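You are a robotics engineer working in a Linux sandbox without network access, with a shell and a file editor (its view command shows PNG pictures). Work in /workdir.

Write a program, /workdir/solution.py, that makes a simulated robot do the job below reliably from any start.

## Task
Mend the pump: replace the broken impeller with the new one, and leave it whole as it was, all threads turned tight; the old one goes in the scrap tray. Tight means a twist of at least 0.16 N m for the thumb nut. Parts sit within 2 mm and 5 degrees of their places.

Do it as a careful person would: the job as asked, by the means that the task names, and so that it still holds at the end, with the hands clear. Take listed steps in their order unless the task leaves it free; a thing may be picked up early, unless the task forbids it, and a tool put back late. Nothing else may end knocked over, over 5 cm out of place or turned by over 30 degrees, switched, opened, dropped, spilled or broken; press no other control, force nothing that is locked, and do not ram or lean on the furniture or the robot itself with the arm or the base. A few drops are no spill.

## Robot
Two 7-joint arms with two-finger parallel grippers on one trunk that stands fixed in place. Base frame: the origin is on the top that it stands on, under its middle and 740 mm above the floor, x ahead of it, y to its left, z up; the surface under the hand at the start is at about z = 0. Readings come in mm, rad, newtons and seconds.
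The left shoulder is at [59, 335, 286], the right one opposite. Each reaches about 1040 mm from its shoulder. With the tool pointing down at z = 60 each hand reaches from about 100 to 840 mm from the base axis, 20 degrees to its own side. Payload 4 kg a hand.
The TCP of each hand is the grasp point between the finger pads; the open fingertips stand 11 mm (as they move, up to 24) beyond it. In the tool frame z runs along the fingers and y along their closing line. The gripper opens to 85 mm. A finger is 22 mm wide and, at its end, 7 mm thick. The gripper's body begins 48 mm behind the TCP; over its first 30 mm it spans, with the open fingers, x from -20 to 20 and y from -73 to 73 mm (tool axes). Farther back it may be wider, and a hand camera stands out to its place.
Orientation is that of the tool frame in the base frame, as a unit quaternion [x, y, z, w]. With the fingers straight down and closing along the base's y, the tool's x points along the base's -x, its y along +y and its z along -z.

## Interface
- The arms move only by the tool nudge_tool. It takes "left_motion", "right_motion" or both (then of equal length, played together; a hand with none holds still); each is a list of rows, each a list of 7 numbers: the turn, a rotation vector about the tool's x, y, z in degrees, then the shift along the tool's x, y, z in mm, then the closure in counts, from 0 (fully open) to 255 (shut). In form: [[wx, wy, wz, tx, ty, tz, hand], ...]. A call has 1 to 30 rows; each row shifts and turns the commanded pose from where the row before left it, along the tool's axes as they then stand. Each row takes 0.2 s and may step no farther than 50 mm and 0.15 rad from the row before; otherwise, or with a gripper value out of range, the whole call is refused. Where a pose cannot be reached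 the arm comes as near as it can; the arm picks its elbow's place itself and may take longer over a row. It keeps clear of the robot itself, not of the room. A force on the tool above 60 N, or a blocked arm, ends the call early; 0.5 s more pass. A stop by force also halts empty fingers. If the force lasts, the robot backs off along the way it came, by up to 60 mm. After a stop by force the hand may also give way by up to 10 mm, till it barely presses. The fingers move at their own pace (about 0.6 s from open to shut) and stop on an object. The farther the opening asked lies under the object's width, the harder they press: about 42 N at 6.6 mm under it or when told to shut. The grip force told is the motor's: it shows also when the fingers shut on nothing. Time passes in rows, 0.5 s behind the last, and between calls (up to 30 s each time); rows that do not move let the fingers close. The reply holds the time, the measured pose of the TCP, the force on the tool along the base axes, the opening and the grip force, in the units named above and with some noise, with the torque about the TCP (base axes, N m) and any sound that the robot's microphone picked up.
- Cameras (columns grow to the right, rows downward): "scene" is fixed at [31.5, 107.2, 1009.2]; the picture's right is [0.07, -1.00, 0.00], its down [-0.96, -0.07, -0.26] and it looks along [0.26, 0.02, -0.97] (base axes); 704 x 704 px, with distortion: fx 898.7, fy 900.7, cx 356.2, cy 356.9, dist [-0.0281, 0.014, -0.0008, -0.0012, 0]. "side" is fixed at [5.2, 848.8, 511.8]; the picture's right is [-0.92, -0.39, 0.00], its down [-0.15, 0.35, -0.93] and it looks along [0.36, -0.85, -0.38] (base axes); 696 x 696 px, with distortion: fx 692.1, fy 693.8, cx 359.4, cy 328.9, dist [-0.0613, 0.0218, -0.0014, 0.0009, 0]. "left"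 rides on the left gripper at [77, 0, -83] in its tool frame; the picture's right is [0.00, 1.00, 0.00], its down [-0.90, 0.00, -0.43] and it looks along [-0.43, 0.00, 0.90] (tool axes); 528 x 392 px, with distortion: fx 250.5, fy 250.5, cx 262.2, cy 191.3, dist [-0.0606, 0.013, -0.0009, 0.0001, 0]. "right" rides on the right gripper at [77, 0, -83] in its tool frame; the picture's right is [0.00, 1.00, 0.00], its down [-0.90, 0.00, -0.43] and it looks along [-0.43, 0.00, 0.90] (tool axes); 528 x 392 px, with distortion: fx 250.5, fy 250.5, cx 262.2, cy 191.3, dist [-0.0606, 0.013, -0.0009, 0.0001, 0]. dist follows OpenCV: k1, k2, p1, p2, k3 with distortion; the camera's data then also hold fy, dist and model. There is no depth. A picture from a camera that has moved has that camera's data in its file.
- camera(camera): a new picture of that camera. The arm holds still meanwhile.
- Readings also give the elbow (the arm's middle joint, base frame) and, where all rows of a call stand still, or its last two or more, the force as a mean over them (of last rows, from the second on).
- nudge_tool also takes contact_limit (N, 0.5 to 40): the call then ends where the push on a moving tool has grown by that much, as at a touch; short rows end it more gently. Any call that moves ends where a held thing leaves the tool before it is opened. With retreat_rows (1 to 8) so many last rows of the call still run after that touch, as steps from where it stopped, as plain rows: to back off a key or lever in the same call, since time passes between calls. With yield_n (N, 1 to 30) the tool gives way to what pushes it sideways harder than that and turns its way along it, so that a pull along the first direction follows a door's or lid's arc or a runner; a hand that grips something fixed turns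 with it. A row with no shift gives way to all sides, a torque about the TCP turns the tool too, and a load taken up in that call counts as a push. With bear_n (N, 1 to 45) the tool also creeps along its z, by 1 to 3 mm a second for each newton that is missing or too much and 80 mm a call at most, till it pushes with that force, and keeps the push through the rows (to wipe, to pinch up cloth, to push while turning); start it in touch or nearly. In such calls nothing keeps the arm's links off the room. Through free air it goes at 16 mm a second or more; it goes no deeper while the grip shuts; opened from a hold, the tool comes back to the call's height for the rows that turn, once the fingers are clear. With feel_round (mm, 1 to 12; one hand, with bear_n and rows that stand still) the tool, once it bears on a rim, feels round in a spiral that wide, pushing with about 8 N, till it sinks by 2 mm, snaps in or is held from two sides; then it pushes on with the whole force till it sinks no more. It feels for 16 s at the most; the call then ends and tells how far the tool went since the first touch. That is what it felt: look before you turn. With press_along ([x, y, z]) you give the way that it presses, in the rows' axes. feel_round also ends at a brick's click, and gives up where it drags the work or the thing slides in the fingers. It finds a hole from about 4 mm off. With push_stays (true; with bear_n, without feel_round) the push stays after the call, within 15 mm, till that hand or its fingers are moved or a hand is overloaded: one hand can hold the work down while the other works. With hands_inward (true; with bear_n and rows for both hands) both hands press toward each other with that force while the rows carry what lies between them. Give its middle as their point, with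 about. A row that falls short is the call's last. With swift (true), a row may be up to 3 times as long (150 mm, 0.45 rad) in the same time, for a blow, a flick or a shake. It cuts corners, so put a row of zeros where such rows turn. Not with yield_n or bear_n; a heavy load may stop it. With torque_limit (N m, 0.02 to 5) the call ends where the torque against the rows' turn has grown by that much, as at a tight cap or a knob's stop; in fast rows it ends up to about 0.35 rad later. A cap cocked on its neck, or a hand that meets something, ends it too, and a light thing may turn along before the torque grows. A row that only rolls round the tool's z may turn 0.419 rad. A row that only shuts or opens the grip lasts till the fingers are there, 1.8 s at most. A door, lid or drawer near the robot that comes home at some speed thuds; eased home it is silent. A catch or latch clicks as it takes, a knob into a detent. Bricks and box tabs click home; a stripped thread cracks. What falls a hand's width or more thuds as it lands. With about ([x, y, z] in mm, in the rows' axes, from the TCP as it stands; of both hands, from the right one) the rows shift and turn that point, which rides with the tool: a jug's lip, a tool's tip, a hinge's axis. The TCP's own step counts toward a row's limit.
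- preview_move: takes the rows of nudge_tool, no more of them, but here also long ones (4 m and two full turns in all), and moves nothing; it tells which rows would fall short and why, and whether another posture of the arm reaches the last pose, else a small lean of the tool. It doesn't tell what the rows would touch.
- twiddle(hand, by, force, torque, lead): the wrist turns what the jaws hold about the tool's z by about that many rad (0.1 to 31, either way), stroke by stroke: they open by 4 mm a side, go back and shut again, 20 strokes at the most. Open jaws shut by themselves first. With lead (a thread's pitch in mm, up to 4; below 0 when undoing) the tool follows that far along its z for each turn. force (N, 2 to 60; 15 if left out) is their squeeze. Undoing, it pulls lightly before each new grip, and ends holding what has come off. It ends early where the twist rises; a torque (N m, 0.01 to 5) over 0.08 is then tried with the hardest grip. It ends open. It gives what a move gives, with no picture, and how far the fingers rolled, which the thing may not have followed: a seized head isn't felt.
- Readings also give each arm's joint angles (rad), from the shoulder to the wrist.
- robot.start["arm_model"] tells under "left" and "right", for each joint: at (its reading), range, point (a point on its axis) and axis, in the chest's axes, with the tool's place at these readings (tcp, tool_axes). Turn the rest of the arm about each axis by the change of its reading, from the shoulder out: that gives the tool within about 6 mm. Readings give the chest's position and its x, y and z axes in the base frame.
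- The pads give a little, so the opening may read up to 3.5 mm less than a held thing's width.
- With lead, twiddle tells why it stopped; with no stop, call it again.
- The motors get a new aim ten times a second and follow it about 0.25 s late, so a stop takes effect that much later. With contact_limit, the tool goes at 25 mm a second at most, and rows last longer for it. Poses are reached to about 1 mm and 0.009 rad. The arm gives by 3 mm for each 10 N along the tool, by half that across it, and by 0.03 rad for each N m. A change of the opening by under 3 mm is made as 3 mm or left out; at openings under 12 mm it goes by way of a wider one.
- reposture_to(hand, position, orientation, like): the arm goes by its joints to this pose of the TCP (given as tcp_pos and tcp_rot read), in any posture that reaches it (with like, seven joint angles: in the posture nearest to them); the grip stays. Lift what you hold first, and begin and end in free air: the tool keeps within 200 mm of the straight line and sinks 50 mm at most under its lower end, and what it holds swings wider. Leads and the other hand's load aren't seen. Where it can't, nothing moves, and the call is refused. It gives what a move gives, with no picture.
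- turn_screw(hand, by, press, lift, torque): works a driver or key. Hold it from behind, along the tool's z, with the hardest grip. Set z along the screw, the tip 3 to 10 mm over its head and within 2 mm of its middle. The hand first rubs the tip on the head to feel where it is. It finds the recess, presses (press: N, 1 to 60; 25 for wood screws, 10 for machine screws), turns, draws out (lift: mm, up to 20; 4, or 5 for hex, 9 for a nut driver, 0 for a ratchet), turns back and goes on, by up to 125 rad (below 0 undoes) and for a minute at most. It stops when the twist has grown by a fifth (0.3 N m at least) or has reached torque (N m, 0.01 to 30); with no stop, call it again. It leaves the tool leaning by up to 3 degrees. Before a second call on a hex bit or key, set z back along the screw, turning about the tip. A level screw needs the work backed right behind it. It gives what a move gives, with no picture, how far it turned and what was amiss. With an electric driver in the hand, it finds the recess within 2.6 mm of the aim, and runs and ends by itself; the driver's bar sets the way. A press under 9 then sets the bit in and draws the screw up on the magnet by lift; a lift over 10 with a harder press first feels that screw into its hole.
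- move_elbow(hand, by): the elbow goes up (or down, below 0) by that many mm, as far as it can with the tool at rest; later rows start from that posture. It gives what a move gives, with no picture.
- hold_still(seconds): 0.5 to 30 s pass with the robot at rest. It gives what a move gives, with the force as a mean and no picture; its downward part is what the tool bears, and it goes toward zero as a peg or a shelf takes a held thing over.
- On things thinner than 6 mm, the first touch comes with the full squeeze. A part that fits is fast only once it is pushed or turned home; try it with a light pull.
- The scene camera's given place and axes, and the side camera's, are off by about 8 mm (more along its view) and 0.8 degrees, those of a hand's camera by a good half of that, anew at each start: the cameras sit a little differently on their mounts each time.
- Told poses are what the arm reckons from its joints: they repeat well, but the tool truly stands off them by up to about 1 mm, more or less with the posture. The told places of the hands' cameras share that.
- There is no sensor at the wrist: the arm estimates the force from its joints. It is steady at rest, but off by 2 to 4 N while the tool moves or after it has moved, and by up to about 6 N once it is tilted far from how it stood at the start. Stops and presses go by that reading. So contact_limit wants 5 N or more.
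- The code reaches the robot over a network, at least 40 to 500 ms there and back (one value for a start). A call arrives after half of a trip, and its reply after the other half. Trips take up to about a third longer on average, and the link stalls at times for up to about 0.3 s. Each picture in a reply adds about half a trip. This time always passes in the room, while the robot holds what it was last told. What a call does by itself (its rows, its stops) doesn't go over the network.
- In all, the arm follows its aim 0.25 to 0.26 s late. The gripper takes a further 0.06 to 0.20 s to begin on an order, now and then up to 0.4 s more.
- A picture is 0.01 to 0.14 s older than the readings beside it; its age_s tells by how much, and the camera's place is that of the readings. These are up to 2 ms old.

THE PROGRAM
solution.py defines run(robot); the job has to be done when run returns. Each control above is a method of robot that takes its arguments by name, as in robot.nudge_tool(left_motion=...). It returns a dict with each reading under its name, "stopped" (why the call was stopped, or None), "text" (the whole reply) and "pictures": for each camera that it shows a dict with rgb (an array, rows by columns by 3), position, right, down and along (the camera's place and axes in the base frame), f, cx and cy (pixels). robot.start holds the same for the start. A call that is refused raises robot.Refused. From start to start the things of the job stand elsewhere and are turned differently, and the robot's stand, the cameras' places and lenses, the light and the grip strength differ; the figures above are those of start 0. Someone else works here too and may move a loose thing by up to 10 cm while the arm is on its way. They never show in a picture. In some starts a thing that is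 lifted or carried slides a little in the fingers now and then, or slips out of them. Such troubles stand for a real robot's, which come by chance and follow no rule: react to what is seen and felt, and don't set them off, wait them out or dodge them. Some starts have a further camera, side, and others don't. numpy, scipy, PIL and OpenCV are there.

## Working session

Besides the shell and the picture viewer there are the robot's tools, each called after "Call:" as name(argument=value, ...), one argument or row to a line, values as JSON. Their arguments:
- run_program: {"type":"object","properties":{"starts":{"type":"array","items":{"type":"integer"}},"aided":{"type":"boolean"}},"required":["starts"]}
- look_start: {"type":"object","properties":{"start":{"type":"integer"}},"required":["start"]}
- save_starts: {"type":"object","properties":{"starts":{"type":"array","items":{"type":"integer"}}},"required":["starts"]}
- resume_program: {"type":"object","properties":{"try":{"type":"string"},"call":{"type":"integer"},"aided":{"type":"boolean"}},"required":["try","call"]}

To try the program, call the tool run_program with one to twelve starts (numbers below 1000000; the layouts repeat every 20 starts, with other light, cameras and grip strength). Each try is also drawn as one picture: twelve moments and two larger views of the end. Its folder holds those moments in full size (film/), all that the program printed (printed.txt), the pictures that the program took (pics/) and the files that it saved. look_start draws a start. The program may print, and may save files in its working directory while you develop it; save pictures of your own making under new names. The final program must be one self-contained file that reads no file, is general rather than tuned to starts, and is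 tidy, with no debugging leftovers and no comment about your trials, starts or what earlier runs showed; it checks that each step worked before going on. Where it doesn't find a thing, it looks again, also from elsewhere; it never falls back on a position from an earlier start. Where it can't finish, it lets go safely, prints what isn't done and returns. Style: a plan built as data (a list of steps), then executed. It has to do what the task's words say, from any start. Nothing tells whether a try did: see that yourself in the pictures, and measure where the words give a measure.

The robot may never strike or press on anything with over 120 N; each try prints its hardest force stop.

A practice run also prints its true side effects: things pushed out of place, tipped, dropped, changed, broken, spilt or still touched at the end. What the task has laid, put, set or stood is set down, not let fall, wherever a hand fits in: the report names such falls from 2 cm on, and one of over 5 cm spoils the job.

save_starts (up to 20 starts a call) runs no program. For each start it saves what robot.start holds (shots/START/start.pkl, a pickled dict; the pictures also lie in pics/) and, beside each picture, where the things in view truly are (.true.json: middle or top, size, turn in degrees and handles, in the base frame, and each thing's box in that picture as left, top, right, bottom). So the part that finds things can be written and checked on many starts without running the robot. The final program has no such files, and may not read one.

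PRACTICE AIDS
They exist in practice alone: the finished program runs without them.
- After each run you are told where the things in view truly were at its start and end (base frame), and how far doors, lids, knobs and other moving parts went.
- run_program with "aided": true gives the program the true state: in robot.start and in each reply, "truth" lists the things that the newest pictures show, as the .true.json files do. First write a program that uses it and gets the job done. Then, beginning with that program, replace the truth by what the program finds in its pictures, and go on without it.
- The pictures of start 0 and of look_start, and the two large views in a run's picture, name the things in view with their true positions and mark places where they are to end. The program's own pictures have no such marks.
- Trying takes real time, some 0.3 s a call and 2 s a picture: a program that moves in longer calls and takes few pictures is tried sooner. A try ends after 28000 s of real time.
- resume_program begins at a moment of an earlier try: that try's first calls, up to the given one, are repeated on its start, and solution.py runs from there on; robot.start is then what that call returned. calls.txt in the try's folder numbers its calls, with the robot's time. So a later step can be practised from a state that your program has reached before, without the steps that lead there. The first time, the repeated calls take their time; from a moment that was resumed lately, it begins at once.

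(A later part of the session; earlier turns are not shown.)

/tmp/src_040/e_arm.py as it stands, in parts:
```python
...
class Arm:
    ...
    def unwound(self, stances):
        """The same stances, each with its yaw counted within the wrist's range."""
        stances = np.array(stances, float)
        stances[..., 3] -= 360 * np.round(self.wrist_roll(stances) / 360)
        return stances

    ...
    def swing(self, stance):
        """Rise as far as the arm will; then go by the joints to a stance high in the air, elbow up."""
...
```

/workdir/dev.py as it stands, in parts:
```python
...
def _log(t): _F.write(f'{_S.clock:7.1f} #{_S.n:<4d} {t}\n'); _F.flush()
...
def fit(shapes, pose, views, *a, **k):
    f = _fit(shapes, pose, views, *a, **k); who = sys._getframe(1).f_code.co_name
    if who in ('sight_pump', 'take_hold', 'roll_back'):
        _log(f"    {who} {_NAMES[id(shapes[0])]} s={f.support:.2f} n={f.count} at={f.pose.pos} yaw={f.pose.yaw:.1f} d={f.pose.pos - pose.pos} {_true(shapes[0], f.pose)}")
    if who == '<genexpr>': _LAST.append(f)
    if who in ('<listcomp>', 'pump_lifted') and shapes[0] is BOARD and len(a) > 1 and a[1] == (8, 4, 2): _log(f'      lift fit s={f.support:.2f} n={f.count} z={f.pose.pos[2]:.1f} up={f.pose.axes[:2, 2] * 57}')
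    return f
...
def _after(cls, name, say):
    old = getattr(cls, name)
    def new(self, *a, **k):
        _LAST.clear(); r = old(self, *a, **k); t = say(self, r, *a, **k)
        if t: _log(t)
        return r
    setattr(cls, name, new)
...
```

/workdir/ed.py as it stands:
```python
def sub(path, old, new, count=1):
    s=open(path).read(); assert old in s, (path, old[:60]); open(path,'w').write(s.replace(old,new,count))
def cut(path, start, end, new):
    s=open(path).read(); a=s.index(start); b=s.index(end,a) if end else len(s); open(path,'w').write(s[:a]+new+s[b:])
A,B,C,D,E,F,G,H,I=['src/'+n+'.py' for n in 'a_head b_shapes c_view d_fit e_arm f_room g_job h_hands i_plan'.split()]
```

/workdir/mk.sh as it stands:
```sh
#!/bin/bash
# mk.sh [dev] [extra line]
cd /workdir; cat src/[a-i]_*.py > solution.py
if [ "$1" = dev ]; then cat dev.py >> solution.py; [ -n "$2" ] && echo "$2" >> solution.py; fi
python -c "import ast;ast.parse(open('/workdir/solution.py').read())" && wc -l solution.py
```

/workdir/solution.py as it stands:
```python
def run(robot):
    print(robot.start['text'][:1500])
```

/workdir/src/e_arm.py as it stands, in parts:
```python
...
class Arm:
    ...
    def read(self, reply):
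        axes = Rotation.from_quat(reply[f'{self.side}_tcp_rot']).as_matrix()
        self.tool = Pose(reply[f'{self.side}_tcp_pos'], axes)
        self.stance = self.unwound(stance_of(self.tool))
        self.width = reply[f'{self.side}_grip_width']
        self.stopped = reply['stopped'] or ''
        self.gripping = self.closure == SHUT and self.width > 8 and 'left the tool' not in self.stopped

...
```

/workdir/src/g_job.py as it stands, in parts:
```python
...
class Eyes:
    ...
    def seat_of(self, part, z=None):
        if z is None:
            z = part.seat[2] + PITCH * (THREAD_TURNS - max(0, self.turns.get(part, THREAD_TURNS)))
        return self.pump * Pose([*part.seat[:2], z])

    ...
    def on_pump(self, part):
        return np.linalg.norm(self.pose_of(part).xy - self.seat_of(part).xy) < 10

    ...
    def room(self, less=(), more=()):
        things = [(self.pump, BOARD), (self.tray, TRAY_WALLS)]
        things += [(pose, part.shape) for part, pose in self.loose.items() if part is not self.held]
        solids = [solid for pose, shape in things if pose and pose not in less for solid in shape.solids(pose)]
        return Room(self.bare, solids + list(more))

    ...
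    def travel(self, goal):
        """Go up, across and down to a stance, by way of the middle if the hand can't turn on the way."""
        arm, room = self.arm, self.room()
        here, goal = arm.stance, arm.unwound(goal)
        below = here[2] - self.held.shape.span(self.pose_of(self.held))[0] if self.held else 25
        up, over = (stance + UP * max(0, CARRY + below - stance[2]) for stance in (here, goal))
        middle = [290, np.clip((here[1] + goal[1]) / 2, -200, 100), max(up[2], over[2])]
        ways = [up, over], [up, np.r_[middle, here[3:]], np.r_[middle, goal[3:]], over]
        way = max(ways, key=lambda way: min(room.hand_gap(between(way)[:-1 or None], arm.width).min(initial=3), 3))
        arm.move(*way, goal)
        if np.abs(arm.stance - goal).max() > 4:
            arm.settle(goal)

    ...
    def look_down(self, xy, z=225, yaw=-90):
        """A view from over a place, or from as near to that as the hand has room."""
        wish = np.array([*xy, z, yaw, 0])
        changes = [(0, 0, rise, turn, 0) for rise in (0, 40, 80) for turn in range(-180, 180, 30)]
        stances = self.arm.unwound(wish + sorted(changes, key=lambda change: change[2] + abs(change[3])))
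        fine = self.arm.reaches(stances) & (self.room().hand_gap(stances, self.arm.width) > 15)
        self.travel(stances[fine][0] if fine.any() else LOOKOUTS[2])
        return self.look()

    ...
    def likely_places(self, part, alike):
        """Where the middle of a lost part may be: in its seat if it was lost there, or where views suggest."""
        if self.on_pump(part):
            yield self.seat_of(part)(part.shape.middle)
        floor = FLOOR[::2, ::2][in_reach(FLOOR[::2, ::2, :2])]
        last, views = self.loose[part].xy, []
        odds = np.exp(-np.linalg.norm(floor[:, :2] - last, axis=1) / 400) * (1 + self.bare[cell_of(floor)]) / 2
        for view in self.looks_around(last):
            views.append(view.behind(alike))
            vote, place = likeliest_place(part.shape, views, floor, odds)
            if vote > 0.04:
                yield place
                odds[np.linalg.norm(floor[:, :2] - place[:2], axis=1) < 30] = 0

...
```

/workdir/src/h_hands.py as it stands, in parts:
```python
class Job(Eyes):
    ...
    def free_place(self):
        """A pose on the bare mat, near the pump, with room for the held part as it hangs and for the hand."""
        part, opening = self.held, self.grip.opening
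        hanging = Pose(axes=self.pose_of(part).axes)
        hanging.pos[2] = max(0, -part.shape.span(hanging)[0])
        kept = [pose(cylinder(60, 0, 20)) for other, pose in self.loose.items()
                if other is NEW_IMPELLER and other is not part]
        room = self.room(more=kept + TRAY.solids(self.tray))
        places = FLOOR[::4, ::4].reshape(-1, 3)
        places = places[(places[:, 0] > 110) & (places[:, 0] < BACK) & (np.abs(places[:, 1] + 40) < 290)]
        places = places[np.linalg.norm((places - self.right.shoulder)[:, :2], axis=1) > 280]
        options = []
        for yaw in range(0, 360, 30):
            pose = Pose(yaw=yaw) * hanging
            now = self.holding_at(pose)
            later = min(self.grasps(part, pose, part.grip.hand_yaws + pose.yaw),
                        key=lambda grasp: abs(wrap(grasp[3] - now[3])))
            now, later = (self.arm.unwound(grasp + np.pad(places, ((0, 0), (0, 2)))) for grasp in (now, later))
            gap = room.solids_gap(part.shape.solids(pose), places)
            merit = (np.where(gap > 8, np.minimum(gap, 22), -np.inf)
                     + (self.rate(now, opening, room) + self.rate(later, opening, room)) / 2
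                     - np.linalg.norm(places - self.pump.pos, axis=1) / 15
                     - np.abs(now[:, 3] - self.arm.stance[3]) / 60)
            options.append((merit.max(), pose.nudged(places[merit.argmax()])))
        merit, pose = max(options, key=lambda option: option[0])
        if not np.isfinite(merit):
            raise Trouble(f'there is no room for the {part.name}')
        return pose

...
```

```bash
cd /workdir && python - <<'E'
from ed import *
sub(E, '''        self.stopped = reply['stopped'] or \'\'
''', '''        self.wound_up = abs(reply[f'{self.side}_joint angles'][0]) > 2.2
        self.stopped = reply['stopped'] or \'\'
''')
sub(G, '''        arm, room = self.arm, self.room()
        here, goal''', '''        arm, room = self.arm, self.room()
        if arm.wound_up:
            arm.swing([*MEETING, 120 * arm.outward, 0])
        here, goal''')
sub(G, '''        changes = [(0, 0, rise, turn, 0) for rise in (0, 40, 80) for turn in range(-180, 180, 30)]
        stances = self.arm.unwound(wish + sorted(changes, key=lambda change: change[2] + abs(change[3])))
''', '''        changes = product((0, -50), [0], range(0, 161, 40), range(-180, 180, 30), [0])
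        stances = self.arm.unwound(wish + sorted(changes, key=lambda change: np.abs(change).sum()))
''')
sub(G, '''        """Where the middle of a lost part may be: in its seat if it was lost there, or where views suggest."""
        if self.on_pump(part):
            yield self.seat_of(part)(part.shape.middle)
''', '''        """Where the middle of a lost part may be: where it was lost, or else where views suggest."""
        yield (self.seat_of(part) if self.on_pump(part) else self.loose[part])(part.shape.middle)
''')
sub(H, '''        places = places[np.linalg.norm((places - self.right.shoulder)[:, :2], axis=1) > 280]
''', '''        for arm, clear in ((self.right, 280), (self.left, 210)):
            places = places[np.linalg.norm((places - arm.shoulder)[:, :2], axis=1) > clear]
''')
E
./mk.sh dev; sed -n 60,140p dev.py; cat rep.py
```

```text
1710 solution.py
        _LAST.clear(); r = old(self, *a, **k); t = say(self, r, *a, **k)
        if t: _log(t)
        return r
    setattr(cls, name, new)
def _look(j, v):
    _META.append(dict(n=_S.n, pos=j.arm.tool.pos, axes=j.arm.tool.axes, width=j.arm.width, truth=_S.truth, lens=j.lens.errors.copy(), mat=j.mat, who=sys._getframe(2).f_code.co_name,
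                      held=j.held and j.held.name, hold=j.held and (j.hold.pos, j.hold.axes), pump=j.pump and (j.pump.pos, j.pump.yaw)))
_after(Eyes, 'look', _look)
_after(Eyes, 'seek', lambda j, r, name, shape, *a, **k: f'  SEEK {name} -> {r.pos} {_true(shape, r)}')
_after(Eyes, 'calibrate', lambda j, r, *a: f'  lens {j.lens.errors.round(2).tolist()} {_true(BOARD, j.pump)}')
_after(Job, 'check_hold', lambda j, r, v: f"    check_hold z={r:.1f} hold={j.hold.pos} s={max(_LAST, key=lambda f: f.count).support:.2f} {_true(j.held.shape, j.pose_of(j.held))}")
_after(Job, 'take_hold', lambda j, r, p, g: f"  HOLD {p.name} hold={j.hold.pos} w={j.arm.width} ff={_S.last['right_finger_force']} stance={j.arm.stance} q={np.array(_S.last['right_joint angles'])}")
_after(Eyes, 'pump_lifted', lambda j, r, p, v: f"    lifted={r}")
_after(Eyes, 'above_seat', lambda j, r, p, v, heights=0: f"    above_seat {p.name} {r and round(r, 1)} s={max(_LAST, key=lambda f: f.count).support if _LAST else 0:.2f} {_true(p.shape, j.seat_of(p))}")
_after(Arm, 'roll', lambda a, r, ang, *x, **k: f"      roll {ang:.0f} {a.stance} F={np.array(_S.last['right_contact_force'])} T={_S.last['right_torque'][2]} q={np.array(_S.last['right_joint angles'])}" if VERBOSE and k.get('torque_limit') else None)
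def _nuts():
    p = [t for t in _S.truth if 'motor' in t['name']]
    if not p: return ''
    p = p[0]; return f"pump {p['centre'][:2]} {p['yaw']} nuts " + str(sorted((int((np.degrees(np.arctan2(t['centre'][1] - p['centre'][1], t['centre'][0] - p['centre'][0])) - p['yaw']) % 360 // 120) + 1, (t['yaw'] - p['yaw']) % 360) for t in _S.truth if 'thumb' in t['name'] and t['centre'][2] > 100))
_after(Job, 'reach_for_nut', lambda j, r, n, end: f'  RANGE {np.round(j.stroke_range(n))} {_nuts()}')
_after(Job, 'check_seat', lambda j, r, n, **k: f'  SEATED {_nuts()}' if n in NUTS else None)
_after(Arm, 'lower', lambda a, r, goal, *x, **k: f'    lower short={r:.1f} off={a.stance[:2] - goal[:2]} F={np.array(_S.last["right_contact_force"])}' if a.stopped else None)
_after(Arm, 'settle', lambda a, r, goal: f'    settle off={a.stance - goal}' if np.hypot(*(a.stance - goal)[:2]) > .35 else None)
_fit_any_way = fit_any_way
def _tilt(p): return np.degrees(np.arccos(np.clip(p.axes[2, 2], -1, 1)))
def fit_any_way(shape, place, views):
    f = _fit_any_way(shape, place, views); _log(f"  ANYWAY {_NAMES[id(shape)]} place={place} s={f.support:.2f} n={f.count} at={f.pose.pos} tilt={_tilt(f.pose):.0f} yaw={f.pose.yaw:.0f} low={shape.span(f.pose)[0]:.1f} TRUE {[(t['centre'], t['tilt']) for t in _S.truth if t['name'] == _NAMES[id(shape)] and 'centre' in t]}"); return f
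_likeliest_place = likeliest_place
def likeliest_place(*a):
    r = _likeliest_place(*a); _log(f'    vote {r[0]:.3f} {r[1]} views={len(a[1])}'); return r
_db = Arm.draw_back
def _draw_back(a):
    o = _S.last; _log(f"  HANDOVER {a.side} back: L {_J.left.stance} w={_J.left.width} q={np.array(o['left_joint angles'])} F={np.array(o['left_contact_force'])} R {_J.right.stance} q={np.array(o['right_joint angles'])} hold={_J.hold.pos}")
    if VERBOSE: _J.look()
    _db(a)
Arm.draw_back = _draw_back
VERBOSE = False
_attempt = attempt
def attempt(robot, words, action, *things):
    _log('== ' + words); j = _J
    pickle.dump(dict(lens=j.lens.errors, mat=j.mat, bare=np.packbits(j.bare), pump=j.pump and (j.pump.pos, j.pump.axes), tray=j.tray and (j.tray.pos, j.tray.axes), closure=j.arm.closure,
                     loose={p.name: (q.pos, q.axes) for p, q in j.loose.items()}, turns={p.name: t for p, t in j.turns.items()}, words=words), open(f'state_{_S.n:04d}.pkl', 'wb'))
    try: action(*things)
    except (Trouble, robot.Refused) as trouble:
        _log(f'** TROUBLE {trouble} [{" < ".join(f.name for f in traceback.extract_tb(trouble.__traceback__)[:0:-1])}]'); print(f'{_S.clock:.0f} Could not {words}: {trouble}')
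        return False
    return True
_Job = Job
RESUME = None
def Job(robot):
    global _J, PLAN
    _J = j = _Job(robot)
    if RESUME:
        d = pickle.load(open(RESUME, 'rb')); parts = {p.name: p for p in NUTS + STACK + [OLD_IMPELLER, NEW_IMPELLER]}
        j.lens.adjust(d['lens']); j.mat = d['mat']; j.bare = np.unpackbits(d['bare'])[:j.bare.size].reshape(j.bare.shape) > 0; j.pump = Pose(*d['pump']); j.tray = Pose(*d['tray']); j.arm.closure = d['closure']
        j.loose = {parts[n]: Pose(*q) for n, q in d['loose'].items()}; j.turns = {parts[n]: t for n, t in d['turns'].items()}
        PLAN = PLAN[[s[0] for s in PLAN].index(d['words']):]
    return j
_run = run
def run(robot):
    global _F, _S
    global INJECT
    if INJECT:
        np.random.seed(int(abs(robot.start['right_tcp_pos'][0]) * 1000) % 99991); INJECT = [np.random.randint(1, 9), np.random.randint(10, 19)]
        if any(abs(robot.start['right_tcp_pos'][0] - x) < 0.3 and abs(robot.start['right_tcp_pos'][1] - y) < 0.3 for x, y in _NATURAL): INJECT = 0
    _F = open('trace.txt', 'w'); _S = _Spy(robot); t0 = time.time()
    try: _run(_S)
    except Exception: _log(traceback.format_exc()); raise
    finally:
        pickle.dump(_META, open('meta.pkl', 'wb')); print(f'robot {_S.clock:.0f} s, real {time.time() - t0:.0f} s, cpu {time.process_time():.0f}, calls {_S.n}, pictures {_S.pics}')
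import sys,re,glob,subprocess
for d in sorted(glob.glob(f'runs/{sys.argv[1]}_start*')):
    T=open(d+'/trace.txt').read().split('\n'); out=[]; h=None; step=''; nuts=[]
    for l in T:
        if '== ' in l: step=l.split('== ')[1].strip()
        m=re.search(r'HOLD (.*?) hold=\[(.*?)\].*ff=(\S+)',l)
        if m: h=float(m[2].split()[2]); ff=m[3]
        m=re.search(r'check_hold z=(\S+) hold=\[(.*?)\] s=(\S+) (.*)',l)
        if m:
            z=float(m[2].split()[2]); t=re.search(r' z=(\S+) tilt=(\S+)',m[4])
            if abs(z-h)>.5 or (t and (abs(float(t[1])-float(m[1]))>3 or float(t[2])>4)): out.append(f"  {l.split()[1]} {step}: slide {z-h:+.1f} z={m[1]} true {t[0] if t else ''}")
            h=z
        if re.search('ANYWAY|HANDOVER|DROP|TROUBLE|out of reach|short by|crack|thud|left the',l) or ('SEEK' in l and 'find the pump' not in step): out.append('  '+re.sub(' +',' ',l[8:])[:190])
        m=re.search(r'(RANGE|SEATED).*nuts (.*)',l)
        if m and (step in ('tighten thumb nut 1','tighten thumb nut 1 once more') or step.startswith('see that thumb nut 1')):
            v=[int(b) for a,b in eval(m[2])]
            if not nuts or nuts[-1][0]!=step: nuts.append((step,v))
    print(d[5:],'grip',ff,*[v for _,v in nuts]); 
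    if out: print('\n'.join(out))
```

```bash
cd /workdir && python - <<'E'
from ed import *
sub('dev.py', "    if who == '<genexpr>'", "    if who == 'housing_lifted': _log(f'    housing_lifted s={f.support:.2f} n={f.count}')\n    if who == '<genexpr>'")
sub('dev.py', "_after(Arm, 'settle'", "_after(Arm, 'swing', lambda a, r, goal: f'    SWING {a.side} by {sys._getframe(2).f_code.co_name}')\n_after(Arm, 'settle'")
sub('rep.py', "'ANYWAY|", "'SWING right by travel|ANYWAY|")
E
./mk.sh dev && python -c "import solution"
```

```text
1712 solution.py
```

Call:
run_program(
  starts=[202,203,206,210,212,213,214,215,216,217,218,219],
)

```text
start 202: the program ran to its end; ended at 1810 s after 820 calls; force stops 0; side effects: none; picture: runs/048_start202/film.png
truly, at the start (base frame, mm): pump motor middle [330.0, 22.0, 61.0], turned -101.0 degrees; new impeller middle [136.0, -58.0, 8.0], turned 5.0 degrees; coin trap middle [330.0, 22.0, 86.0], turned -101.0 degrees; pump housing middle [327.0, 6.0, 97.0], turned -101.0 degrees; clamp ring middle [332.0, 34.0, 116.0], turned -101.0 degrees; lock cap middle [330.0, 22.0, 94.0], turned -101.0 degrees; thumb nut middle [369.0, -11.0, 123.0], turned -101.0 degrees; thumb nut middle [340.0, 73.0, 123.0], turned -101.0 degrees; thumb nut middle [282.0, 6.0, 123.0], turned -101.0 degrees; broken impeller middle [330.0, 22.0, 79.0], turned -101.0 degrees; scrap tray top [155.0, 62.0, 4.0], turned 11.0 degrees; pump leaflet middle [589.0, 240.0, 133.0], turned -90.0 degrees; crown middle [415.0, 290.0, 9.0], turned -90.0 degrees; small tier middle [310.0, 295.0, 12.0], turned -90.0 degrees; large tier middle [400.0, 410.0, 13.0], turned -90.0 degrees; switch knob middle [220.0, 315.0, 9.0], turned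 -20.0 degrees
truly, at the end (base frame, mm): pump motor middle [331.0, 22.0, 61.0], turned -101.0 degrees; new impeller middle [331.0, 22.0, 79.0], turned 79.0 degrees; coin trap middle [332.0, 22.0, 86.0], turned -101.0 degrees; pump housing middle [328.0, 6.0, 96.0], turned -101.0 degrees; clamp ring middle [333.0, 33.0, 116.0], turned -101.0 degrees; lock cap middle [331.0, 22.0, 94.0], turned -101.0 degrees; thumb nut middle [370.0, -11.0, 123.0], turned 31.0 degrees; thumb nut middle [341.0, 72.0, 123.0], turned 72.0 degrees; thumb nut middle [283.0, 5.0, 123.0], turned 72.0 degrees; broken impeller middle [157.0, 63.0, 12.0], turned 180.0 degrees; scrap tray top [156.0, 62.0, 4.0], turned 11.0 degrees; scrap tray middle [156.0, 62.0, 11.0], turned 11.0 degrees; medium tier middle [253.0, 420.0, 13.0], turned -90.0 degrees; wheel disc middle [290.0, -295.0, 16.0], turned 14.0 degrees; fountain base middle [338.0, 590.0, 40.0], turned -90.0 degrees; large tier middle [400.0, 410.0, 13.0], turned -90.0 degrees
The pump is mended.
robot 1810 s, real 1559 s, cpu 26, calls 820, pictures 148

start 203: the program ran to its end; ended at 1844 s after 891 calls; force stops 0; side effects: none; picture: runs/048_start203/film.png
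truly, at the start (base frame, mm): pump motor middle [274.0, -107.0, 61.0], turned -84.0 degrees; new impeller middle [425.0, -210.0, 8.0], turned 3.0 degrees; coin trap middle [274.0, -107.0, 86.0], turned -84.0 degrees; pump housing middle [276.0, -123.0, 97.0], turned -84.0 degrees; clamp ring middle [273.0, -95.0, 116.0], turned -84.0 degrees; lock cap middle [274.0, -107.0, 94.0], turned -84.0 degrees; thumb nut middle [321.0, -127.0, 123.0], turned -84.0 degrees; thumb nut middle [269.0, -56.0, 123.0], turned -84.0 degrees; thumb nut middle [233.0, -136.0, 123.0], turned -84.0 degrees; broken impeller middle [274.0, -107.0, 79.0], turned -84.0 degrees; scrap tray top [227.0, 66.0, 4.0], turned -83.0 degrees; pump leaflet middle [589.0, 140.0, 133.0], turned -90.0 degrees; prize wheel leaflet middle [675.0, -186.0, 133.0], turned 0.0 degrees; wheel disc middle [290.0, -395.0, 16.0], turned 14.0 degrees; crown middle [415.0, 190.0, 9.0], turned -90.0 degrees; wheel stand middle [531.0, -410.0, 50.0], turned 0.0 degrees
truly, at the end (base frame, mm): pump motor middle [276.0, -107.0, 61.0], turned -84.0 degrees; new impeller middle [276.0, -107.0, 79.0], turned -83.0 degrees; coin trap middle [275.0, -107.0, 86.0], turned -84.0 degrees; pump housing middle [278.0, -123.0, 96.0], turned -84.0 degrees; clamp ring middle [275.0, -95.0, 116.0], turned -84.0 degrees; lock cap middle [276.0, -107.0, 94.0], turned -84.0 degrees; thumb nut middle [322.0, -127.0, 123.0], turned 61.0 degrees; thumb nut middle [271.0, -56.0, 123.0], turned 74.0 degrees; thumb nut middle [235.0, -136.0, 123.0], turned -86.0 degrees; broken impeller middle [227.0, 65.0, 12.0], turned -105.0 degrees; scrap tray top [227.0, 66.0, 4.0], turned -83.0 degrees; scrap tray middle [227.0, 66.0, 11.0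], turned -83.0 degrees; small tier middle [310.0, 195.0, 12.0], turned -90.0 degrees; fountain base middle [337.0, 490.0, 40.0], turned -90.0 degrees; switch knob middle [220.0, 215.0, 9.0], turned -20.0 degrees; crown middle [415.0, 190.0, 9.0], turned -90.0 degrees
771 Could not put on the new impeller: the fingers do not go round the new impeller
The pump is mended.
robot 1844 s, real 1595 s, cpu 32, calls 891, pictures 167

start 206: the program ran to its end; ended at 1808 s after 857 calls; force stops 0; side effects: none; picture: runs/048_start206/film.png
truly, at the start (base frame, mm): pump motor middle [171.0, -6.0, 61.0], turned -120.0 degrees; new impeller middle [312.0, -222.0, 8.0], turned 69.0 degrees; pump housing middle [162.0, -20.0, 97.0], turned -120.0 degrees; clamp ring middle [176.0, 4.0, 116.0], turned -120.0 degrees; lock cap middle [171.0, -6.0, 94.0], turned -120.0 degrees; thumb nut middle [196.0, -50.0, 123.0], turned -120.0 degrees; thumb nut middle [196.0, 38.0, 123.0], turned -120.0 degrees; thumb nut middle [120.0, -6.0, 123.0], turned -120.0 degrees; broken impeller middle [171.0, -6.0, 79.0], turned -120.0 degrees; scrap tray top [351.0, 55.0, 4.0], turned 81.0 degrees; pump leaflet middle [589.0, 140.0, 133.0], turned -90.0 degrees; crown middle [415.0, 190.0, 9.0], turned -90.0 degrees; large tier middle [400.0, 310.0, 13.0], turned -90.0 degrees; small tier middle [310.0, 195.0, 12.0], turned -90.0 degrees; prize wheel leaflet middle [675.0, -187.0, 133.0], turned 0.0 degrees; scrap tray middle [351.0, 55.0, 11.0], turned 81.0 degrees
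truly, at the end (base frame, mm): pump motor middle [170.0, -5.0, 61.0], turned -120.0 degrees; new impeller middle [170.0, -5.0, 79.0], turned 120.0 degrees; pump housing middle [161.0, -19.0, 96.0], turned -120.0 degrees; clamp ring middle [175.0, 5.0, 116.0], turned -120.0 degrees; lock cap middle [170.0, -5.0, 94.0], turned -135.0 degrees; thumb nut middle [196.0, -49.0, 123.0], turned 36.0 degrees; thumb nut middle [195.0, 39.0, 123.0], turned 47.0 degrees; thumb nut middle [119.0, -5.0, 123.0], turned 53.0 degrees; broken impeller middle [351.0, 56.0, 12.0], turned -121.0 degrees; scrap tray top [351.0, 55.0, 4.0], turned 81.0 degrees; scrap tray middle [351.0, 55.0, 11.0], turned 81.0 degrees; small tier middle [310.0, 195.0, 12.0], turned -90.0 degrees; fountain base middle [338.0, 490.0, 40.0], turned -90.0 degrees; switch knob middle [220.0, 215.0, 9.0], turned -20.0 degrees; crown middle [415.0, 190.0, 9.0], turned -90.0 degrees; medium tier middle [253.0, 320.0, 13.0], turned -90.0 degrees
734 Could not take off the lock cap: the fingers are empty
The pump is mended.
robot 1808 s, real 1567 s, cpu 28, calls 857, pictures 155

start 210: the program ran to its end; ended at 591 s after 219 calls; force stops 0; side effects: none; picture: runs/048_start210/film.png
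truly, at the start (base frame, mm): pump motor middle [282.0, -60.0, 61.0], turned -78.0 degrees; new impeller middle [142.0, -153.0, 8.0], turned 59.0 degrees; coin trap middle [282.0, -60.0, 86.0], turned -78.0 degrees; pump housing middle [285.0, -76.0, 97.0], turned -78.0 degrees; clamp ring middle [279.0, -49.0, 116.0], turned -78.0 degrees; lock cap middle [282.0, -60.0, 94.0], turned -78.0 degrees; thumb nut middle [330.0, -76.0, 123.0], turned -78.0 degrees; thumb nut middle [271.0, -10.0, 123.0], turned -78.0 degrees; thumb nut middle [244.0, -94.0, 123.0], turned -78.0 degrees; broken impeller middle [282.0, -60.0, 79.0], turned -78.0 degrees; scrap tray top [255.0, 100.0, 4.0], turned -90.0 degrees; pump leaflet middle [589.0, 140.0, 133.0], turned -90.0 degrees; prize wheel leaflet middle [675.0, -187.0, 133.0], turned 0.0 degrees; crown middle [415.0, 190.0, 9.0], turned -90.0 degrees; scrap tray middle [255.0, 100.0, 11.0], turned -90.0 degrees; small tier middle [310.0, 195.0, 12.0], turned -90.0 degrees
truly, at the end (base frame, mm): pump motor middle [282.0, -60.0, 61.0], turned -78.0 degrees; new impeller middle [142.0, -153.0, 8.0], turned 59.0 degrees; coin trap middle [282.0, -60.0, 86.0], turned -78.0 degrees; pump housing middle [286.0, -76.0, 97.0], turned -78.0 degrees; clamp ring middle [280.0, -49.0, 117.0], turned -78.0 degrees; lock cap middle [282.0, -60.0, 94.0], turned -78.0 degrees; thumb nut middle [451.0, -119.0, 12.0], turned -158.0 degrees; thumb nut middle [272.0, -10.0, 123.0], turned -78.0 degrees; thumb nut middle [245.0, -94.0, 123.0], turned -78.0 degrees; broken impeller middle [282.0, -60.0, 79.0], turned -78.0 degrees; scrap tray top [255.0, 100.0, 4.0], turned -90.0 degrees; fountain base middle [338.0, 490.0, 40.0],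 turned -90.0 degrees; medium tier middle [253.0, 320.0, 13.0], turned -90.0 degrees; prize wheel leaflet middle [675.0, -187.0, 133.0], turned 0.0 degrees; large tier middle [400.0, 310.0, 13.0], turned -90.0 degrees
218 Could not unscrew thumb nut 1: the fingers are empty
263 Could not put things right: the hand cannot get at the thumb nut 1
292 Could not put things right: the hand cannot get at the thumb nut 1
326 Could not put things right: the hand cannot get at the thumb nut 1
347 Could not unscrew thumb nut 1: the fingers are empty
376 Could not put things right: the hand cannot get at the thumb nut 1
401 Could not put things right: the hand cannot get at the thumb nut 1
427 Could not put things right: the hand cannot get at the thumb nut 1
427 Could not unscrew thumb nut 1: the hand cannot get at the thumb nut 1
452 Could not put things right: the hand cannot get at the thumb nut 1
477 Could not put things right: the hand cannot get at the thumb nut 1
503 Could not put things right: the hand cannot get at the thumb nut 1
503 Could not unscrew thumb nut 1: the hand cannot get at the thumb nut 1
528 Could not put things right: the hand cannot get at the thumb nut 1
553 Could not put things right: the hand cannot get at the thumb nut 1
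579 Could not put things right: the hand cannot get at the thumb nut 1
Not done: unscrew thumb nut 1; unscrew thumb nut 2; unscrew thumb nut 3; take off the clamp ring; take off the housing; take off the coin trap; take off the lock cap; put the broken impeller in the scrap tray; put on the new impeller; put on the lock cap; put on the coin trap; put on the housing; put on the clamp ring; screw on thumb nut 3; screw on thumb nut 2; screw on thumb nut 1; tighten thumb nut 1; tighten thumb nut 2; tighten thumb nut 3; tighten thumb nut 1 once more; tighten thumb nut 2 once more; tighten thumb nut 3 once more; see that thumb nut 1 sits in its place; see that thumb nut 2 sits in its place; see that thumb nut 3 sits in its place; see that the broken impeller is in the tray; take the hand away
robot 591 s, real 467 s, cpu 36, calls 219, pictures 55

start 212: the program ran to its end; ended at 2891 s after 1131 calls; force stops 1, the hardest at 60 N; side effects: none; picture: runs/048_start212/film.png
truly, at the start (base frame, mm): pump motor middle [364.0, -69.0, 61.0], turned -91.0 degrees; new impeller middle [182.0, -3.0, 8.0], turned 6.0 degrees; coin trap middle [364.0, -69.0, 86.0], turned -91.0 degrees; pump housing middle [364.0, -85.0, 97.0], turned -91.0 degrees; clamp ring middle [364.0, -57.0, 116.0], turned -91.0 degrees; lock cap middle [364.0, -69.0, 94.0], turned -91.0 degrees; thumb nut middle [408.0, -95.0, 123.0], turned -91.0 degrees; thumb nut middle [364.0, -18.0, 123.0], turned -91.0 degrees; thumb nut middle [319.0, -94.0, 123.0], turned -91.0 degrees; broken impeller middle [364.0, -69.0, 79.0], turned -91.0 degrees; scrap tray top [193.0, 115.0, 4.0], turned -107.0 degrees; pump leaflet middle [589.0, 140.0, 133.0], turned -90.0 degrees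; crown middle [415.0, 190.0, 9.0], turned -90.0 degrees; wheel stand middle [531.0, -410.0, 50.0], turned 0.0 degrees; small tier middle [310.0, 195.0, 12.0], turned -90.0 degrees; wheel disc middle [290.0, -395.0, 16.0], turned 14.0 degrees
truly, at the end (base frame, mm): pump motor middle [364.0, -69.0, 61.0], turned -90.0 degrees; new impeller middle [182.0, -3.0, 8.0], turned 6.0 degrees; coin trap middle [364.0, -69.0, 86.0], turned -90.0 degrees; pump housing middle [363.0, -85.0, 97.0], turned -94.0 degrees; clamp ring middle [494.0, -117.0, 17.0], turned 126.0 degrees; lock cap middle [364.0, -69.0, 94.0], turned -90.0 degrees; thumb nut middle [360.0, 60.0, 11.0], turned 10.0 degrees; thumb nut middle [241.0, -80.0, 11.0], turned 76.0 degrees; thumb nut middle [290.0, 51.0, 11.0], turned 50.0 degrees; broken impeller middle [364.0, -69.0, 79.0], turned -90.0 degrees; scrap tray top [193.0, 115.0, 4.0], turned -107.0 degrees; fountain base middle [338.0, 490.0, 40.0], turned -90.0 degrees; auger middle [230.0, 640.0, 79.0], turned -70.0 degrees; medium tier middle [253.0, 320.0, 13.0], turned -90.0 degrees; auger nut middle [215.0, 570.0, 12.0], turned -90.0 degrees; prize wheel leaflet middle [681.0, -146.0, 133.0], turned -7.0 degrees
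715 Could not take off the clamp ring: the fingers are empty
902 Could not put things right: the clamp ring is not to be seen
1098 Could not put things right: the clamp ring is not to be seen
1305 Could not put things right: the clamp ring is not to be seen
1328 Could not take off the clamp ring: the hand cannot get at the clamp ring
1341 Could not put things right: stopped in row 16 (right hand): the force on the tool passed its limit at 60 N (the readings are from after the stop); the commanded pose is now the measured one
1522 Could not put things right: the clamp ring is not to be seen
1712 Could not put things right: the clamp ring is not to be seen
1712 Could not take off the clamp ring: the hand cannot get at the clamp ring
1909 Could not put things right: the clamp ring is not to be seen
2104 Could not put things right: the clamp ring is not to be seen
2293 Could not put things right: the clamp ring is not to be seen
2293 Could not take off the clamp ring: the hand cannot get at the clamp ring
2484 Could not put things right: the clamp ring is not to be seen
2677 Could not put things right: the clamp ring is not to be seen
2877 Could not put things right: the clamp ring is not to be seen
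Not done: take off the clamp ring; take off the housing; take off the coin trap; take off the lock cap; put the broken impeller in the scrap tray; put on the new impeller; put on the lock cap; put on the coin trap; put on the housing; put on the clamp ring; screw on thumb nut 3; screw on thumb nut 2; screw on thumb nut 1; tighten thumb nut 1; tighten thumb nut 2; tighten thumb nut 3; tighten thumb nut 1 once more; tighten thumb nut 2 once more; tighten thumb nut 3 once more; see that thumb nut 1 sits in its place; see that thumb nut 2 sits in its place; see that thumb nut 3 sits in its place; see that the broken impeller is in the tray; take the hand away
robot 2891 s, real 1998 s, cpu 378, calls 1131, pictures 395

start 213: the program ran to its end; ended at 1830 s after 853 calls; force stops 0; side effects: none; picture: runs/048_start213/film.png
truly, at the start (base frame, mm): pump motor middle [355.0, 46.0, 61.0], turned -94.0 degrees; new impeller middle [389.0, -127.0, 8.0], turned 38.0 degrees; coin trap middle [355.0, 46.0, 86.0], turned -94.0 degrees; pump housing middle [354.0, 30.0, 97.0], turned -94.0 degrees; clamp ring middle [356.0, 58.0, 116.0], turned -94.0 degrees; lock cap middle [355.0, 46.0, 94.0], turned -94.0 degrees; thumb nut middle [397.0, 18.0, 123.0], turned -94.0 degrees; thumb nut middle [359.0, 97.0, 123.0], turned -94.0 degrees; thumb nut middle [309.0, 24.0, 123.0], turned -94.0 degrees; broken impeller middle [355.0, 46.0, 79.0], turned -94.0 degrees; scrap tray top [145.0, 36.0, 4.0], turned -109.0 degrees; pump leaflet middle [589.0, 140.0, 133.0], turned -90.0 degrees; large tier middle [400.0, 310.0, 13.0], turned -90.0 degrees; prize wheel leaflet middle [675.0, -186.0, 133.0], turned 0.0 degrees; crown middle [415.0,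 190.0, 9.0], turned -90.0 degrees; fountain leaflet middle [589.0, 570.0, 133.0], turned -90.0 degrees
truly, at the end (base frame, mm): pump motor middle [354.0, 47.0, 61.0], turned -95.0 degrees; new impeller middle [354.0, 47.0, 79.0], turned -35.0 degrees; pump housing middle [353.0, 30.0, 96.0], turned -94.0 degrees; clamp ring middle [354.0, 59.0, 116.0], turned -94.0 degrees; lock cap middle [354.0, 47.0, 94.0], turned -109.0 degrees; thumb nut middle [396.0, 18.0, 123.0], turned 68.0 degrees; thumb nut middle [358.0, 98.0, 123.0], turned 68.0 degrees; thumb nut middle [308.0, 25.0, 123.0], turned 77.0 degrees; broken impeller middle [146.0, 37.0, 12.0], turned -166.0 degrees; scrap tray top [145.0, 36.0, 4.0], turned -109.0 degrees; scrap tray middle [145.0, 36.0, 11.0], turned -109.0 degrees; small tier middle [310.0, 195.0, 12.0], turned -90.0 degrees; fountain base middle [337.0, 490.0, 40.0], turned -90.0 degrees; switch knob middle [220.0, 215.0, 9.0], turned -20.0 degrees; auger middle [230.0, 640.0, 79.0], turned -70.0 degrees; crown middle [415.0, 190.0, 9.0], turned -90.0 degrees
The pump is mended.
robot 1830 s, real 1589 s, cpu 25, calls 853, pictures 149

start 214: the program ran to its end; ended at 1952 s after 906 calls; force stops 0; side effects: none; picture: runs/048_start214/film.png
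truly, at the start (base frame, mm): pump motor middle [187.0, -25.0, 61.0], turned -89.0 degrees; new impeller middle [388.0, -111.0, 8.0], turned 61.0 degrees; pump housing middle [187.0, -42.0, 97.0], turned -89.0 degrees; clamp ring middle [187.0, -14.0, 116.0], turned -89.0 degrees; lock cap middle [187.0, -25.0, 94.0], turned -89.0 degrees; thumb nut middle [232.0, -50.0, 123.0], turned -89.0 degrees; thumb nut middle [186.0, 25.0, 123.0], turned -89.0 degrees; thumb nut middle [143.0, -52.0, 123.0], turned -89.0 degrees; broken impeller middle [187.0, -25.0, 79.0], turned -89.0 degrees; scrap tray top [352.0, 125.0, 4.0], turned -61.0 degrees; pump leaflet middle [589.0, 190.0, 133.0], turned -90.0 degrees; crown middle [415.0, 240.0, 9.0], turned -90.0 degrees; scrap tray middle [352.0, 125.0, 11.0], turned -61.0 degrees; prize wheel leaflet middle [675.0, -137.0, 133.0], turned 0.0 degrees; wheel stand middle [531.0, -360.0, 50.0], turned 0.0 degrees; small tier middle [310.0, 245.0, 12.0], turned -90.0 degrees
truly, at the end (base frame, mm): pump motor middle [187.0, -25.0, 61.0], turned -89.0 degrees; new impeller middle [187.0, -25.0, 79.0], turned 30.0 degrees; pump housing middle [189.0, -42.0, 96.0], turned -88.0 degrees; clamp ring middle [187.0, -14.0, 116.0], turned -89.0 degrees; lock cap middle [187.0, -25.0, 94.0], turned -89.0 degrees; thumb nut middle [232.0, -49.0, 123.0], turned 56.0 degrees; thumb nut middle [186.0, 26.0, 123.0], turned 83.0 degrees; thumb nut middle [144.0, -51.0, 123.0], turned 95.0 degrees; broken impeller middle [352.0, 126.0, 12.0], turned -119.0 degrees; scrap tray top [352.0, 125.0, 4.0], turned -61.0 degrees; scrap tray middle [352.0, 125.0, 11.0], turned -61.0 degrees; fountain base middle [338.0, 540.0, 40.0], turned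 -90.0 degrees; medium tier middle [253.0, 370.0, 13.0], turned -90.0 degrees; small tier middle [310.0, 245.0, 12.0], turned -90.0 degrees; auger middle [230.0, 690.0, 79.0], turned -70.0 degrees; large tier middle [400.0, 360.0, 13.0], turned -90.0 degrees
606 Could not take off the clamp ring: the clamp ring sticks on the pump
661 Could not take off the housing: the fingers are empty
The pump is mended.
robot 1952 s, real 1706 s, cpu 40, calls 906, pictures 165

start 215: the program ran to its end; ended at 1804 s after 882 calls; force stops 0; side effects: none; picture: runs/048_start215/film.png
truly, at the start (base frame, mm): pump motor middle [324.0, -104.0, 61.0], turned -94.0 degrees; new impeller middle [159.0, 8.0, 8.0], turned -111.0 degrees; coin trap middle [324.0, -104.0, 86.0], turned -94.0 degrees; pump housing middle [323.0, -120.0, 97.0], turned -94.0 degrees; clamp ring middle [325.0, -92.0, 116.0], turned -94.0 degrees; lock cap middle [324.0, -104.0, 94.0], turned -94.0 degrees; thumb nut middle [366.0, -132.0, 123.0], turned -94.0 degrees; thumb nut middle [327.0, -53.0, 123.0], turned -94.0 degrees; thumb nut middle [278.0, -126.0, 123.0], turned -94.0 degrees; broken impeller middle [324.0, -104.0, 79.0], turned -94.0 degrees; scrap tray top [189.0, 121.0, 4.0], turned -111.0 degrees; wheel stand middle [531.0, -410.0, 50.0], turned 0.0 degrees; wheel disc middle [290.0, -395.0, 16.0], turned 14.0 degrees; pointer post middle [450.0, -530.0, 30.0], turned 0.0 degrees; pump leaflet middle [589.0, 140.0, 133.0], turned -90.0 degrees; crown middle [415.0, 190.0, 9.0], turned -90.0 degrees
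truly, at the end (base frame, mm): pump motor middle [325.0, -106.0, 61.0], turned -97.0 degrees; new impeller middle [325.0, -106.0, 79.0], turned -96.0 degrees; coin trap middle [325.0, -107.0, 86.0], turned -97.0 degrees; pump housing middle [323.0, -123.0, 96.0], turned -97.0 degrees; clamp ring middle [327.0, -95.0, 116.0], turned -97.0 degrees; lock cap middle [325.0, -106.0, 94.0], turned -81.0 degrees; thumb nut middle [366.0, -137.0, 123.0], turned 49.0 degrees; thumb nut middle [331.0, -56.0, 123.0], turned 52.0 degrees; thumb nut middle [278.0, -126.0, 123.0], turned 63.0 degrees; broken impeller middle [189.0, 123.0, 12.0], turned -119.0 degrees; scrap tray top [189.0, 121.0, 4.0], turned -111.0 degrees; scrap tray middle [189.0, 121.0, 11.0], turned -111.0 degrees; small tier middle [310.0, 195.0, 12.0], turned -90.0 degrees; fountain base middle [338.0, 490.0, 40.0], turned -90.0 degrees; auger middle [230.0, 640.0, 79.0], turned -70.0 degrees; switch knob middle [220.0, 215.0, 9.0], turned -20.0 degrees
136 Could not unscrew thumb nut 1: the pump has moved
682 Could not take off the housing: the fingers are empty
The pump is mended.
robot 1804 s, real 1599 s, cpu 33, calls 882, pictures 162

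start 216: the program ran to its end; ended at 1805 s after 814 calls; force stops 0; side effects: none; picture: runs/048_start216/film.png
truly, at the start (base frame, mm): pump motor middle [309.0, -59.0, 61.0], turned -84.0 degrees; new impeller middle [316.0, -232.0, 8.0], turned -31.0 degrees; coin trap middle [309.0, -59.0, 86.0], turned -84.0 degrees; pump housing middle [311.0, -75.0, 97.0], turned -84.0 degrees; clamp ring middle [308.0, -47.0, 116.0], turned -84.0 degrees; lock cap middle [309.0, -59.0, 94.0], turned -84.0 degrees; thumb nut middle [356.0, -80.0, 123.0], turned -84.0 degrees; thumb nut middle [304.0, -8.0, 123.0], turned -84.0 degrees; thumb nut middle [268.0, -88.0, 123.0], turned -84.0 degrees; broken impeller middle [309.0, -59.0, 79.0], turned -84.0 degrees; scrap tray top [147.0, 62.0, 4.0], turned -75.0 degrees; pump leaflet middle [589.0, 140.0, 133.0], turned -90.0 degrees; prize wheel leaflet middle [675.0, -187.0, 133.0], turned 0.0 degrees; crown middle [415.0, 190.0, 9.0], turned -90.0 degrees; small tier middle [310.0, 195.0, 12.0], turned -90.0 degrees; wheel stand middle [531.0, -410.0, 50.0], turned 0.0 degrees
truly, at the end (base frame, mm): pump motor middle [311.0, -58.0, 61.0], turned -85.0 degrees; new impeller middle [311.0, -58.0, 79.0], turned -24.0 degrees; coin trap middle [311.0, -58.0, 86.0], turned -84.0 degrees; pump housing middle [313.0, -75.0, 96.0], turned -85.0 degrees; clamp ring middle [310.0, -47.0, 116.0], turned -85.0 degrees; lock cap middle [311.0, -58.0, 94.0], turned -70.0 degrees; thumb nut middle [357.0, -80.0, 123.0], turned 50.0 degrees; thumb nut middle [306.0, -7.0, 123.0], turned 92.0 degrees; thumb nut middle [269.0, -88.0, 123.0], turned 96.0 degrees; broken impeller middle [147.0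, 62.0, 12.0], turned -135.0 degrees; scrap tray top [147.0, 62.0, 4.0], turned -75.0 degrees; scrap tray middle [147.0, 62.0, 11.0], turned -75.0 degrees; small tier middle [310.0, 195.0, 12.0], turned -90.0 degrees; fountain base middle [338.0, 490.0, 40.0], turned -90.0 degrees; switch knob middle [220.0, 215.0, 9.0], turned -20.0 degrees; crown middle [415.0, 190.0, 9.0], turned -90.0 degrees
The pump is mended.
robot 1805 s, real 1609 s, cpu 25, calls 814, pictures 148

start 217: the program ran to its end; ended at 1820 s after 845 calls; force stops 0; side effects: none; picture: runs/048_start217/film.png
truly, at the start (base frame, mm): pump motor middle [241.0, 4.0, 61.0], turned -72.0 degrees; new impeller middle [396.0, 156.0, 8.0], turned -25.0 degrees; coin trap middle [241.0, 4.0, 86.0], turned -72.0 degrees; pump housing middle [246.0, -12.0, 97.0], turned -72.0 degrees; clamp ring middle [237.0, 15.0, 116.0], turned -72.0 degrees; lock cap middle [241.0, 4.0, 94.0], turned -72.0 degrees; thumb nut middle [291.0, -6.0, 123.0], turned -72.0 degrees; thumb nut middle [225.0, 53.0, 123.0], turned -72.0 degrees; thumb nut middle [207.0, -34.0, 123.0], turned -72.0 degrees; broken impeller middle [241.0, 4.0, 79.0], turned -72.0 degrees; scrap tray top [182.0, 184.0, 4.0], turned -57.0 degrees; pump leaflet middle [589.0, 240.0, 133.0], turned -90.0 degrees; prize wheel leaflet middle [675.0, -87.0, 133.0], turned 0.0 degrees; wheel stand middle [531.0, -310.0, 50.0], turned 0.0 degrees; crown middle [415.0, 290.0, 9.0], turned -90.0 degrees; wheel disc middle [290.0, -295.0, 16.0], turned 14.0 degrees
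truly, at the end (base frame, mm): pump motor middle [240.0, 5.0, 61.0], turned -72.0 degrees; new impeller middle [240.0, 4.0, 79.0], turned -12.0 degrees; coin trap middle [239.0, 4.0, 86.0], turned -72.0 degrees; pump housing middle [244.0, -11.0, 96.0], turned -73.0 degrees; clamp ring middle [236.0, 16.0, 116.0], turned -73.0 degrees; lock cap middle [240.0, 5.0, 94.0], turned -87.0 degrees; thumb nut middle [289.0, -6.0, 123.0], turned 74.0 degrees; thumb nut middle [224.0, 53.0, 123.0], turned 111.0 degrees; thumb nut middle [205.0, -33.0, 123.0], turned 177.0 degrees; broken impeller middle [182.0, 184.0, 12.0], turned -90.0 degrees; scrap tray top [182.0, 184.0, 4.0], turned -57.0 degrees; scrap tray middle [182.0, 184.0, 11.0], turned -57.0 degrees; medium tier middle [253.0, 420.0, 13.0], turned -90.0 degrees; wheel disc middle [290.0, -295.0, 16.0], turned 14.0 degrees; fountain base middle [338.0, 590.0, 40.0], turned -90.0 degrees; large tier middle [400.0, 410.0, 13.0], turned -90.0 degrees
976 Could not put on the clamp ring: the fingers are empty
The pump is mended.
robot 1820 s, real 1589 s, cpu 30, calls 845, pictures 154

start 218: the program ran to its end; ended at 1891 s after 819 calls; force stops 0; side effects: none; picture: runs/048_start218/film.png
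truly, at the start (base frame, mm): pump motor middle [227.0, -100.0, 61.0], turned -63.0 degrees; new impeller middle [391.0, 120.0, 8.0], turned -86.0 degrees; coin trap middle [227.0, -100.0, 86.0], turned -63.0 degrees; pump housing middle [235.0, -115.0, 97.0], turned -63.0 degrees; clamp ring middle [222.0, -90.0, 116.0], turned -63.0 degrees; lock cap middle [227.0, -100.0, 94.0], turned -63.0 degrees; thumb nut middle [278.0, -103.0, 123.0], turned -63.0 degrees; thumb nut middle [204.0, -55.0, 123.0], turned -63.0 degrees; thumb nut middle [199.0, -143.0, 123.0], turned -63.0 degrees; broken impeller middle [227.0, -100.0, 79.0], turned -63.0 degrees; scrap tray top [262.0, 91.0, 4.0], turned -86.0 degrees; pump leaflet middle [589.0, 140.0, 133.0], turned -90.0 degrees; prize wheel leaflet middle [675.0, -186.0, 133.0], turned 0.0 degrees; wheel disc middle [290.0, -395.0, 16.0], turned 14.0 degrees; crown middle [415.0, 190.0, 9.0], turned -90.0 degrees; wheel stand middle [531.0, -410.0, 50.0], turned 0.0 degrees
truly, at the end (base frame, mm): pump motor middle [226.0, -101.0, 61.0], turned -63.0 degrees; new impeller middle [226.0, -101.0, 79.0], turned -63.0 degrees; coin trap middle [226.0, -101.0, 86.0], turned -63.0 degrees; pump housing middle [234.0, -116.0, 96.0], turned -63.0 degrees; clamp ring middle [221.0, -90.0, 116.0], turned -63.0 degrees; lock cap middle [226.0, -101.0, 94.0], turned -49.0 degrees; thumb nut middle [277.0, -103.0, 123.0], turned 86.0 degrees; thumb nut middle [203.0, -56.0, 123.0], turned 113.0 degrees; thumb nut middle [199.0, -144.0, 123.0], turned 102.0 degrees; broken impeller middle [263.0, 91.0, 12.0], turned -105.0 degrees; scrap tray top [262.0, 91.0, 4.0], turned -86.0 degrees; scrap tray middle [262.0, 91.0,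 11.0], turned -86.0 degrees; small tier middle [310.0, 195.0, 12.0], turned -90.0 degrees; fountain base middle [337.0, 490.0, 40.0], turned -90.0 degrees; switch knob middle [220.0, 215.0, 9.0], turned -20.0 degrees; crown middle [415.0, 190.0, 9.0], turned -90.0 degrees
The pump is mended.
robot 1891 s, real 1625 s, cpu 25, calls 819, pictures 148

start 219: the program ran to its end; ended at 1833 s after 811 calls; force stops 0; side effects: none; picture: runs/048_start219/film.png
truly, at the start (base frame, mm): pump motor middle [238.0, -91.0, 61.0], turned -87.0 degrees; new impeller middle [388.0, -56.0, 8.0], turned 111.0 degrees; pump housing middle [239.0, -107.0, 97.0], turned -87.0 degrees; clamp ring middle [237.0, -79.0, 116.0], turned -87.0 degrees; lock cap middle [238.0, -91.0, 94.0], turned -87.0 degrees; thumb nut middle [283.0, -114.0, 123.0], turned -87.0 degrees; thumb nut middle [235.0, -40.0, 123.0], turned -87.0 degrees; thumb nut middle [195.0, -119.0, 123.0], turned -87.0 degrees; broken impeller middle [238.0, -91.0, 79.0], turned -87.0 degrees; scrap tray top [257.0, 62.0, 4.0], turned -96.0 degrees; pump leaflet middle [589.0, 140.0, 133.0], turned -90.0 degrees; wheel disc middle [290.0, -395.0, 16.0], turned 14.0 degrees; pointer post middle [450.0, -530.0, 30.0], turned 0.0 degrees; wheel stand middle [531.0, -410.0, 50.0], turned 0.0 degrees; pointer middle [325.0, -530.0, 5.0], turned 6.0 degrees; peg block middle [325.0, -597.0, 11.0], turned 0.0 degrees
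truly, at the end (base frame, mm): pump motor middle [240.0, -90.0, 61.0], turned -87.0 degrees; new impeller middle [240.0, -90.0, 79.0], turned 93.0 degrees; pump housing middle [241.0, -106.0, 96.0], turned -87.0 degrees; clamp ring middle [239.0, -78.0, 116.0], turned -87.0 degrees; lock cap middle [240.0, -90.0, 94.0], turned -87.0 degrees; thumb nut middle [285.0, -113.0, 123.0], turned 79.0 degrees; thumb nut middle [237.0, -39.0, 123.0], turned 80.0 degrees; thumb nut middle [197.0, -118.0, 123.0], turned 76.0 degrees; broken impeller middle [257.0, 63.0, 12.0], turned -105.0 degrees; scrap tray top [257.0, 62.0, 4.0], turned -96.0 degrees; scrap tray middle [257.0, 62.0, 11.0], turned -96.0 degrees; small tier middle [310.0, 195.0, 12.0], turned -90.0 degrees; fountain base middle [338.0, 490.0, 40.0], turned -90.0 degrees; auger middle [230.0, 640.0, 79.0], turned -70.0 degrees; switch knob middle [220.0, 215.0, 9.0], turned -20.0 degrees; crown middle [415.0, 190.0, 9.0], turned -90.0 degrees
The pump is mended.
robot 1833 s, real 1599 s, cpu 26, calls 811, pictures 148
```

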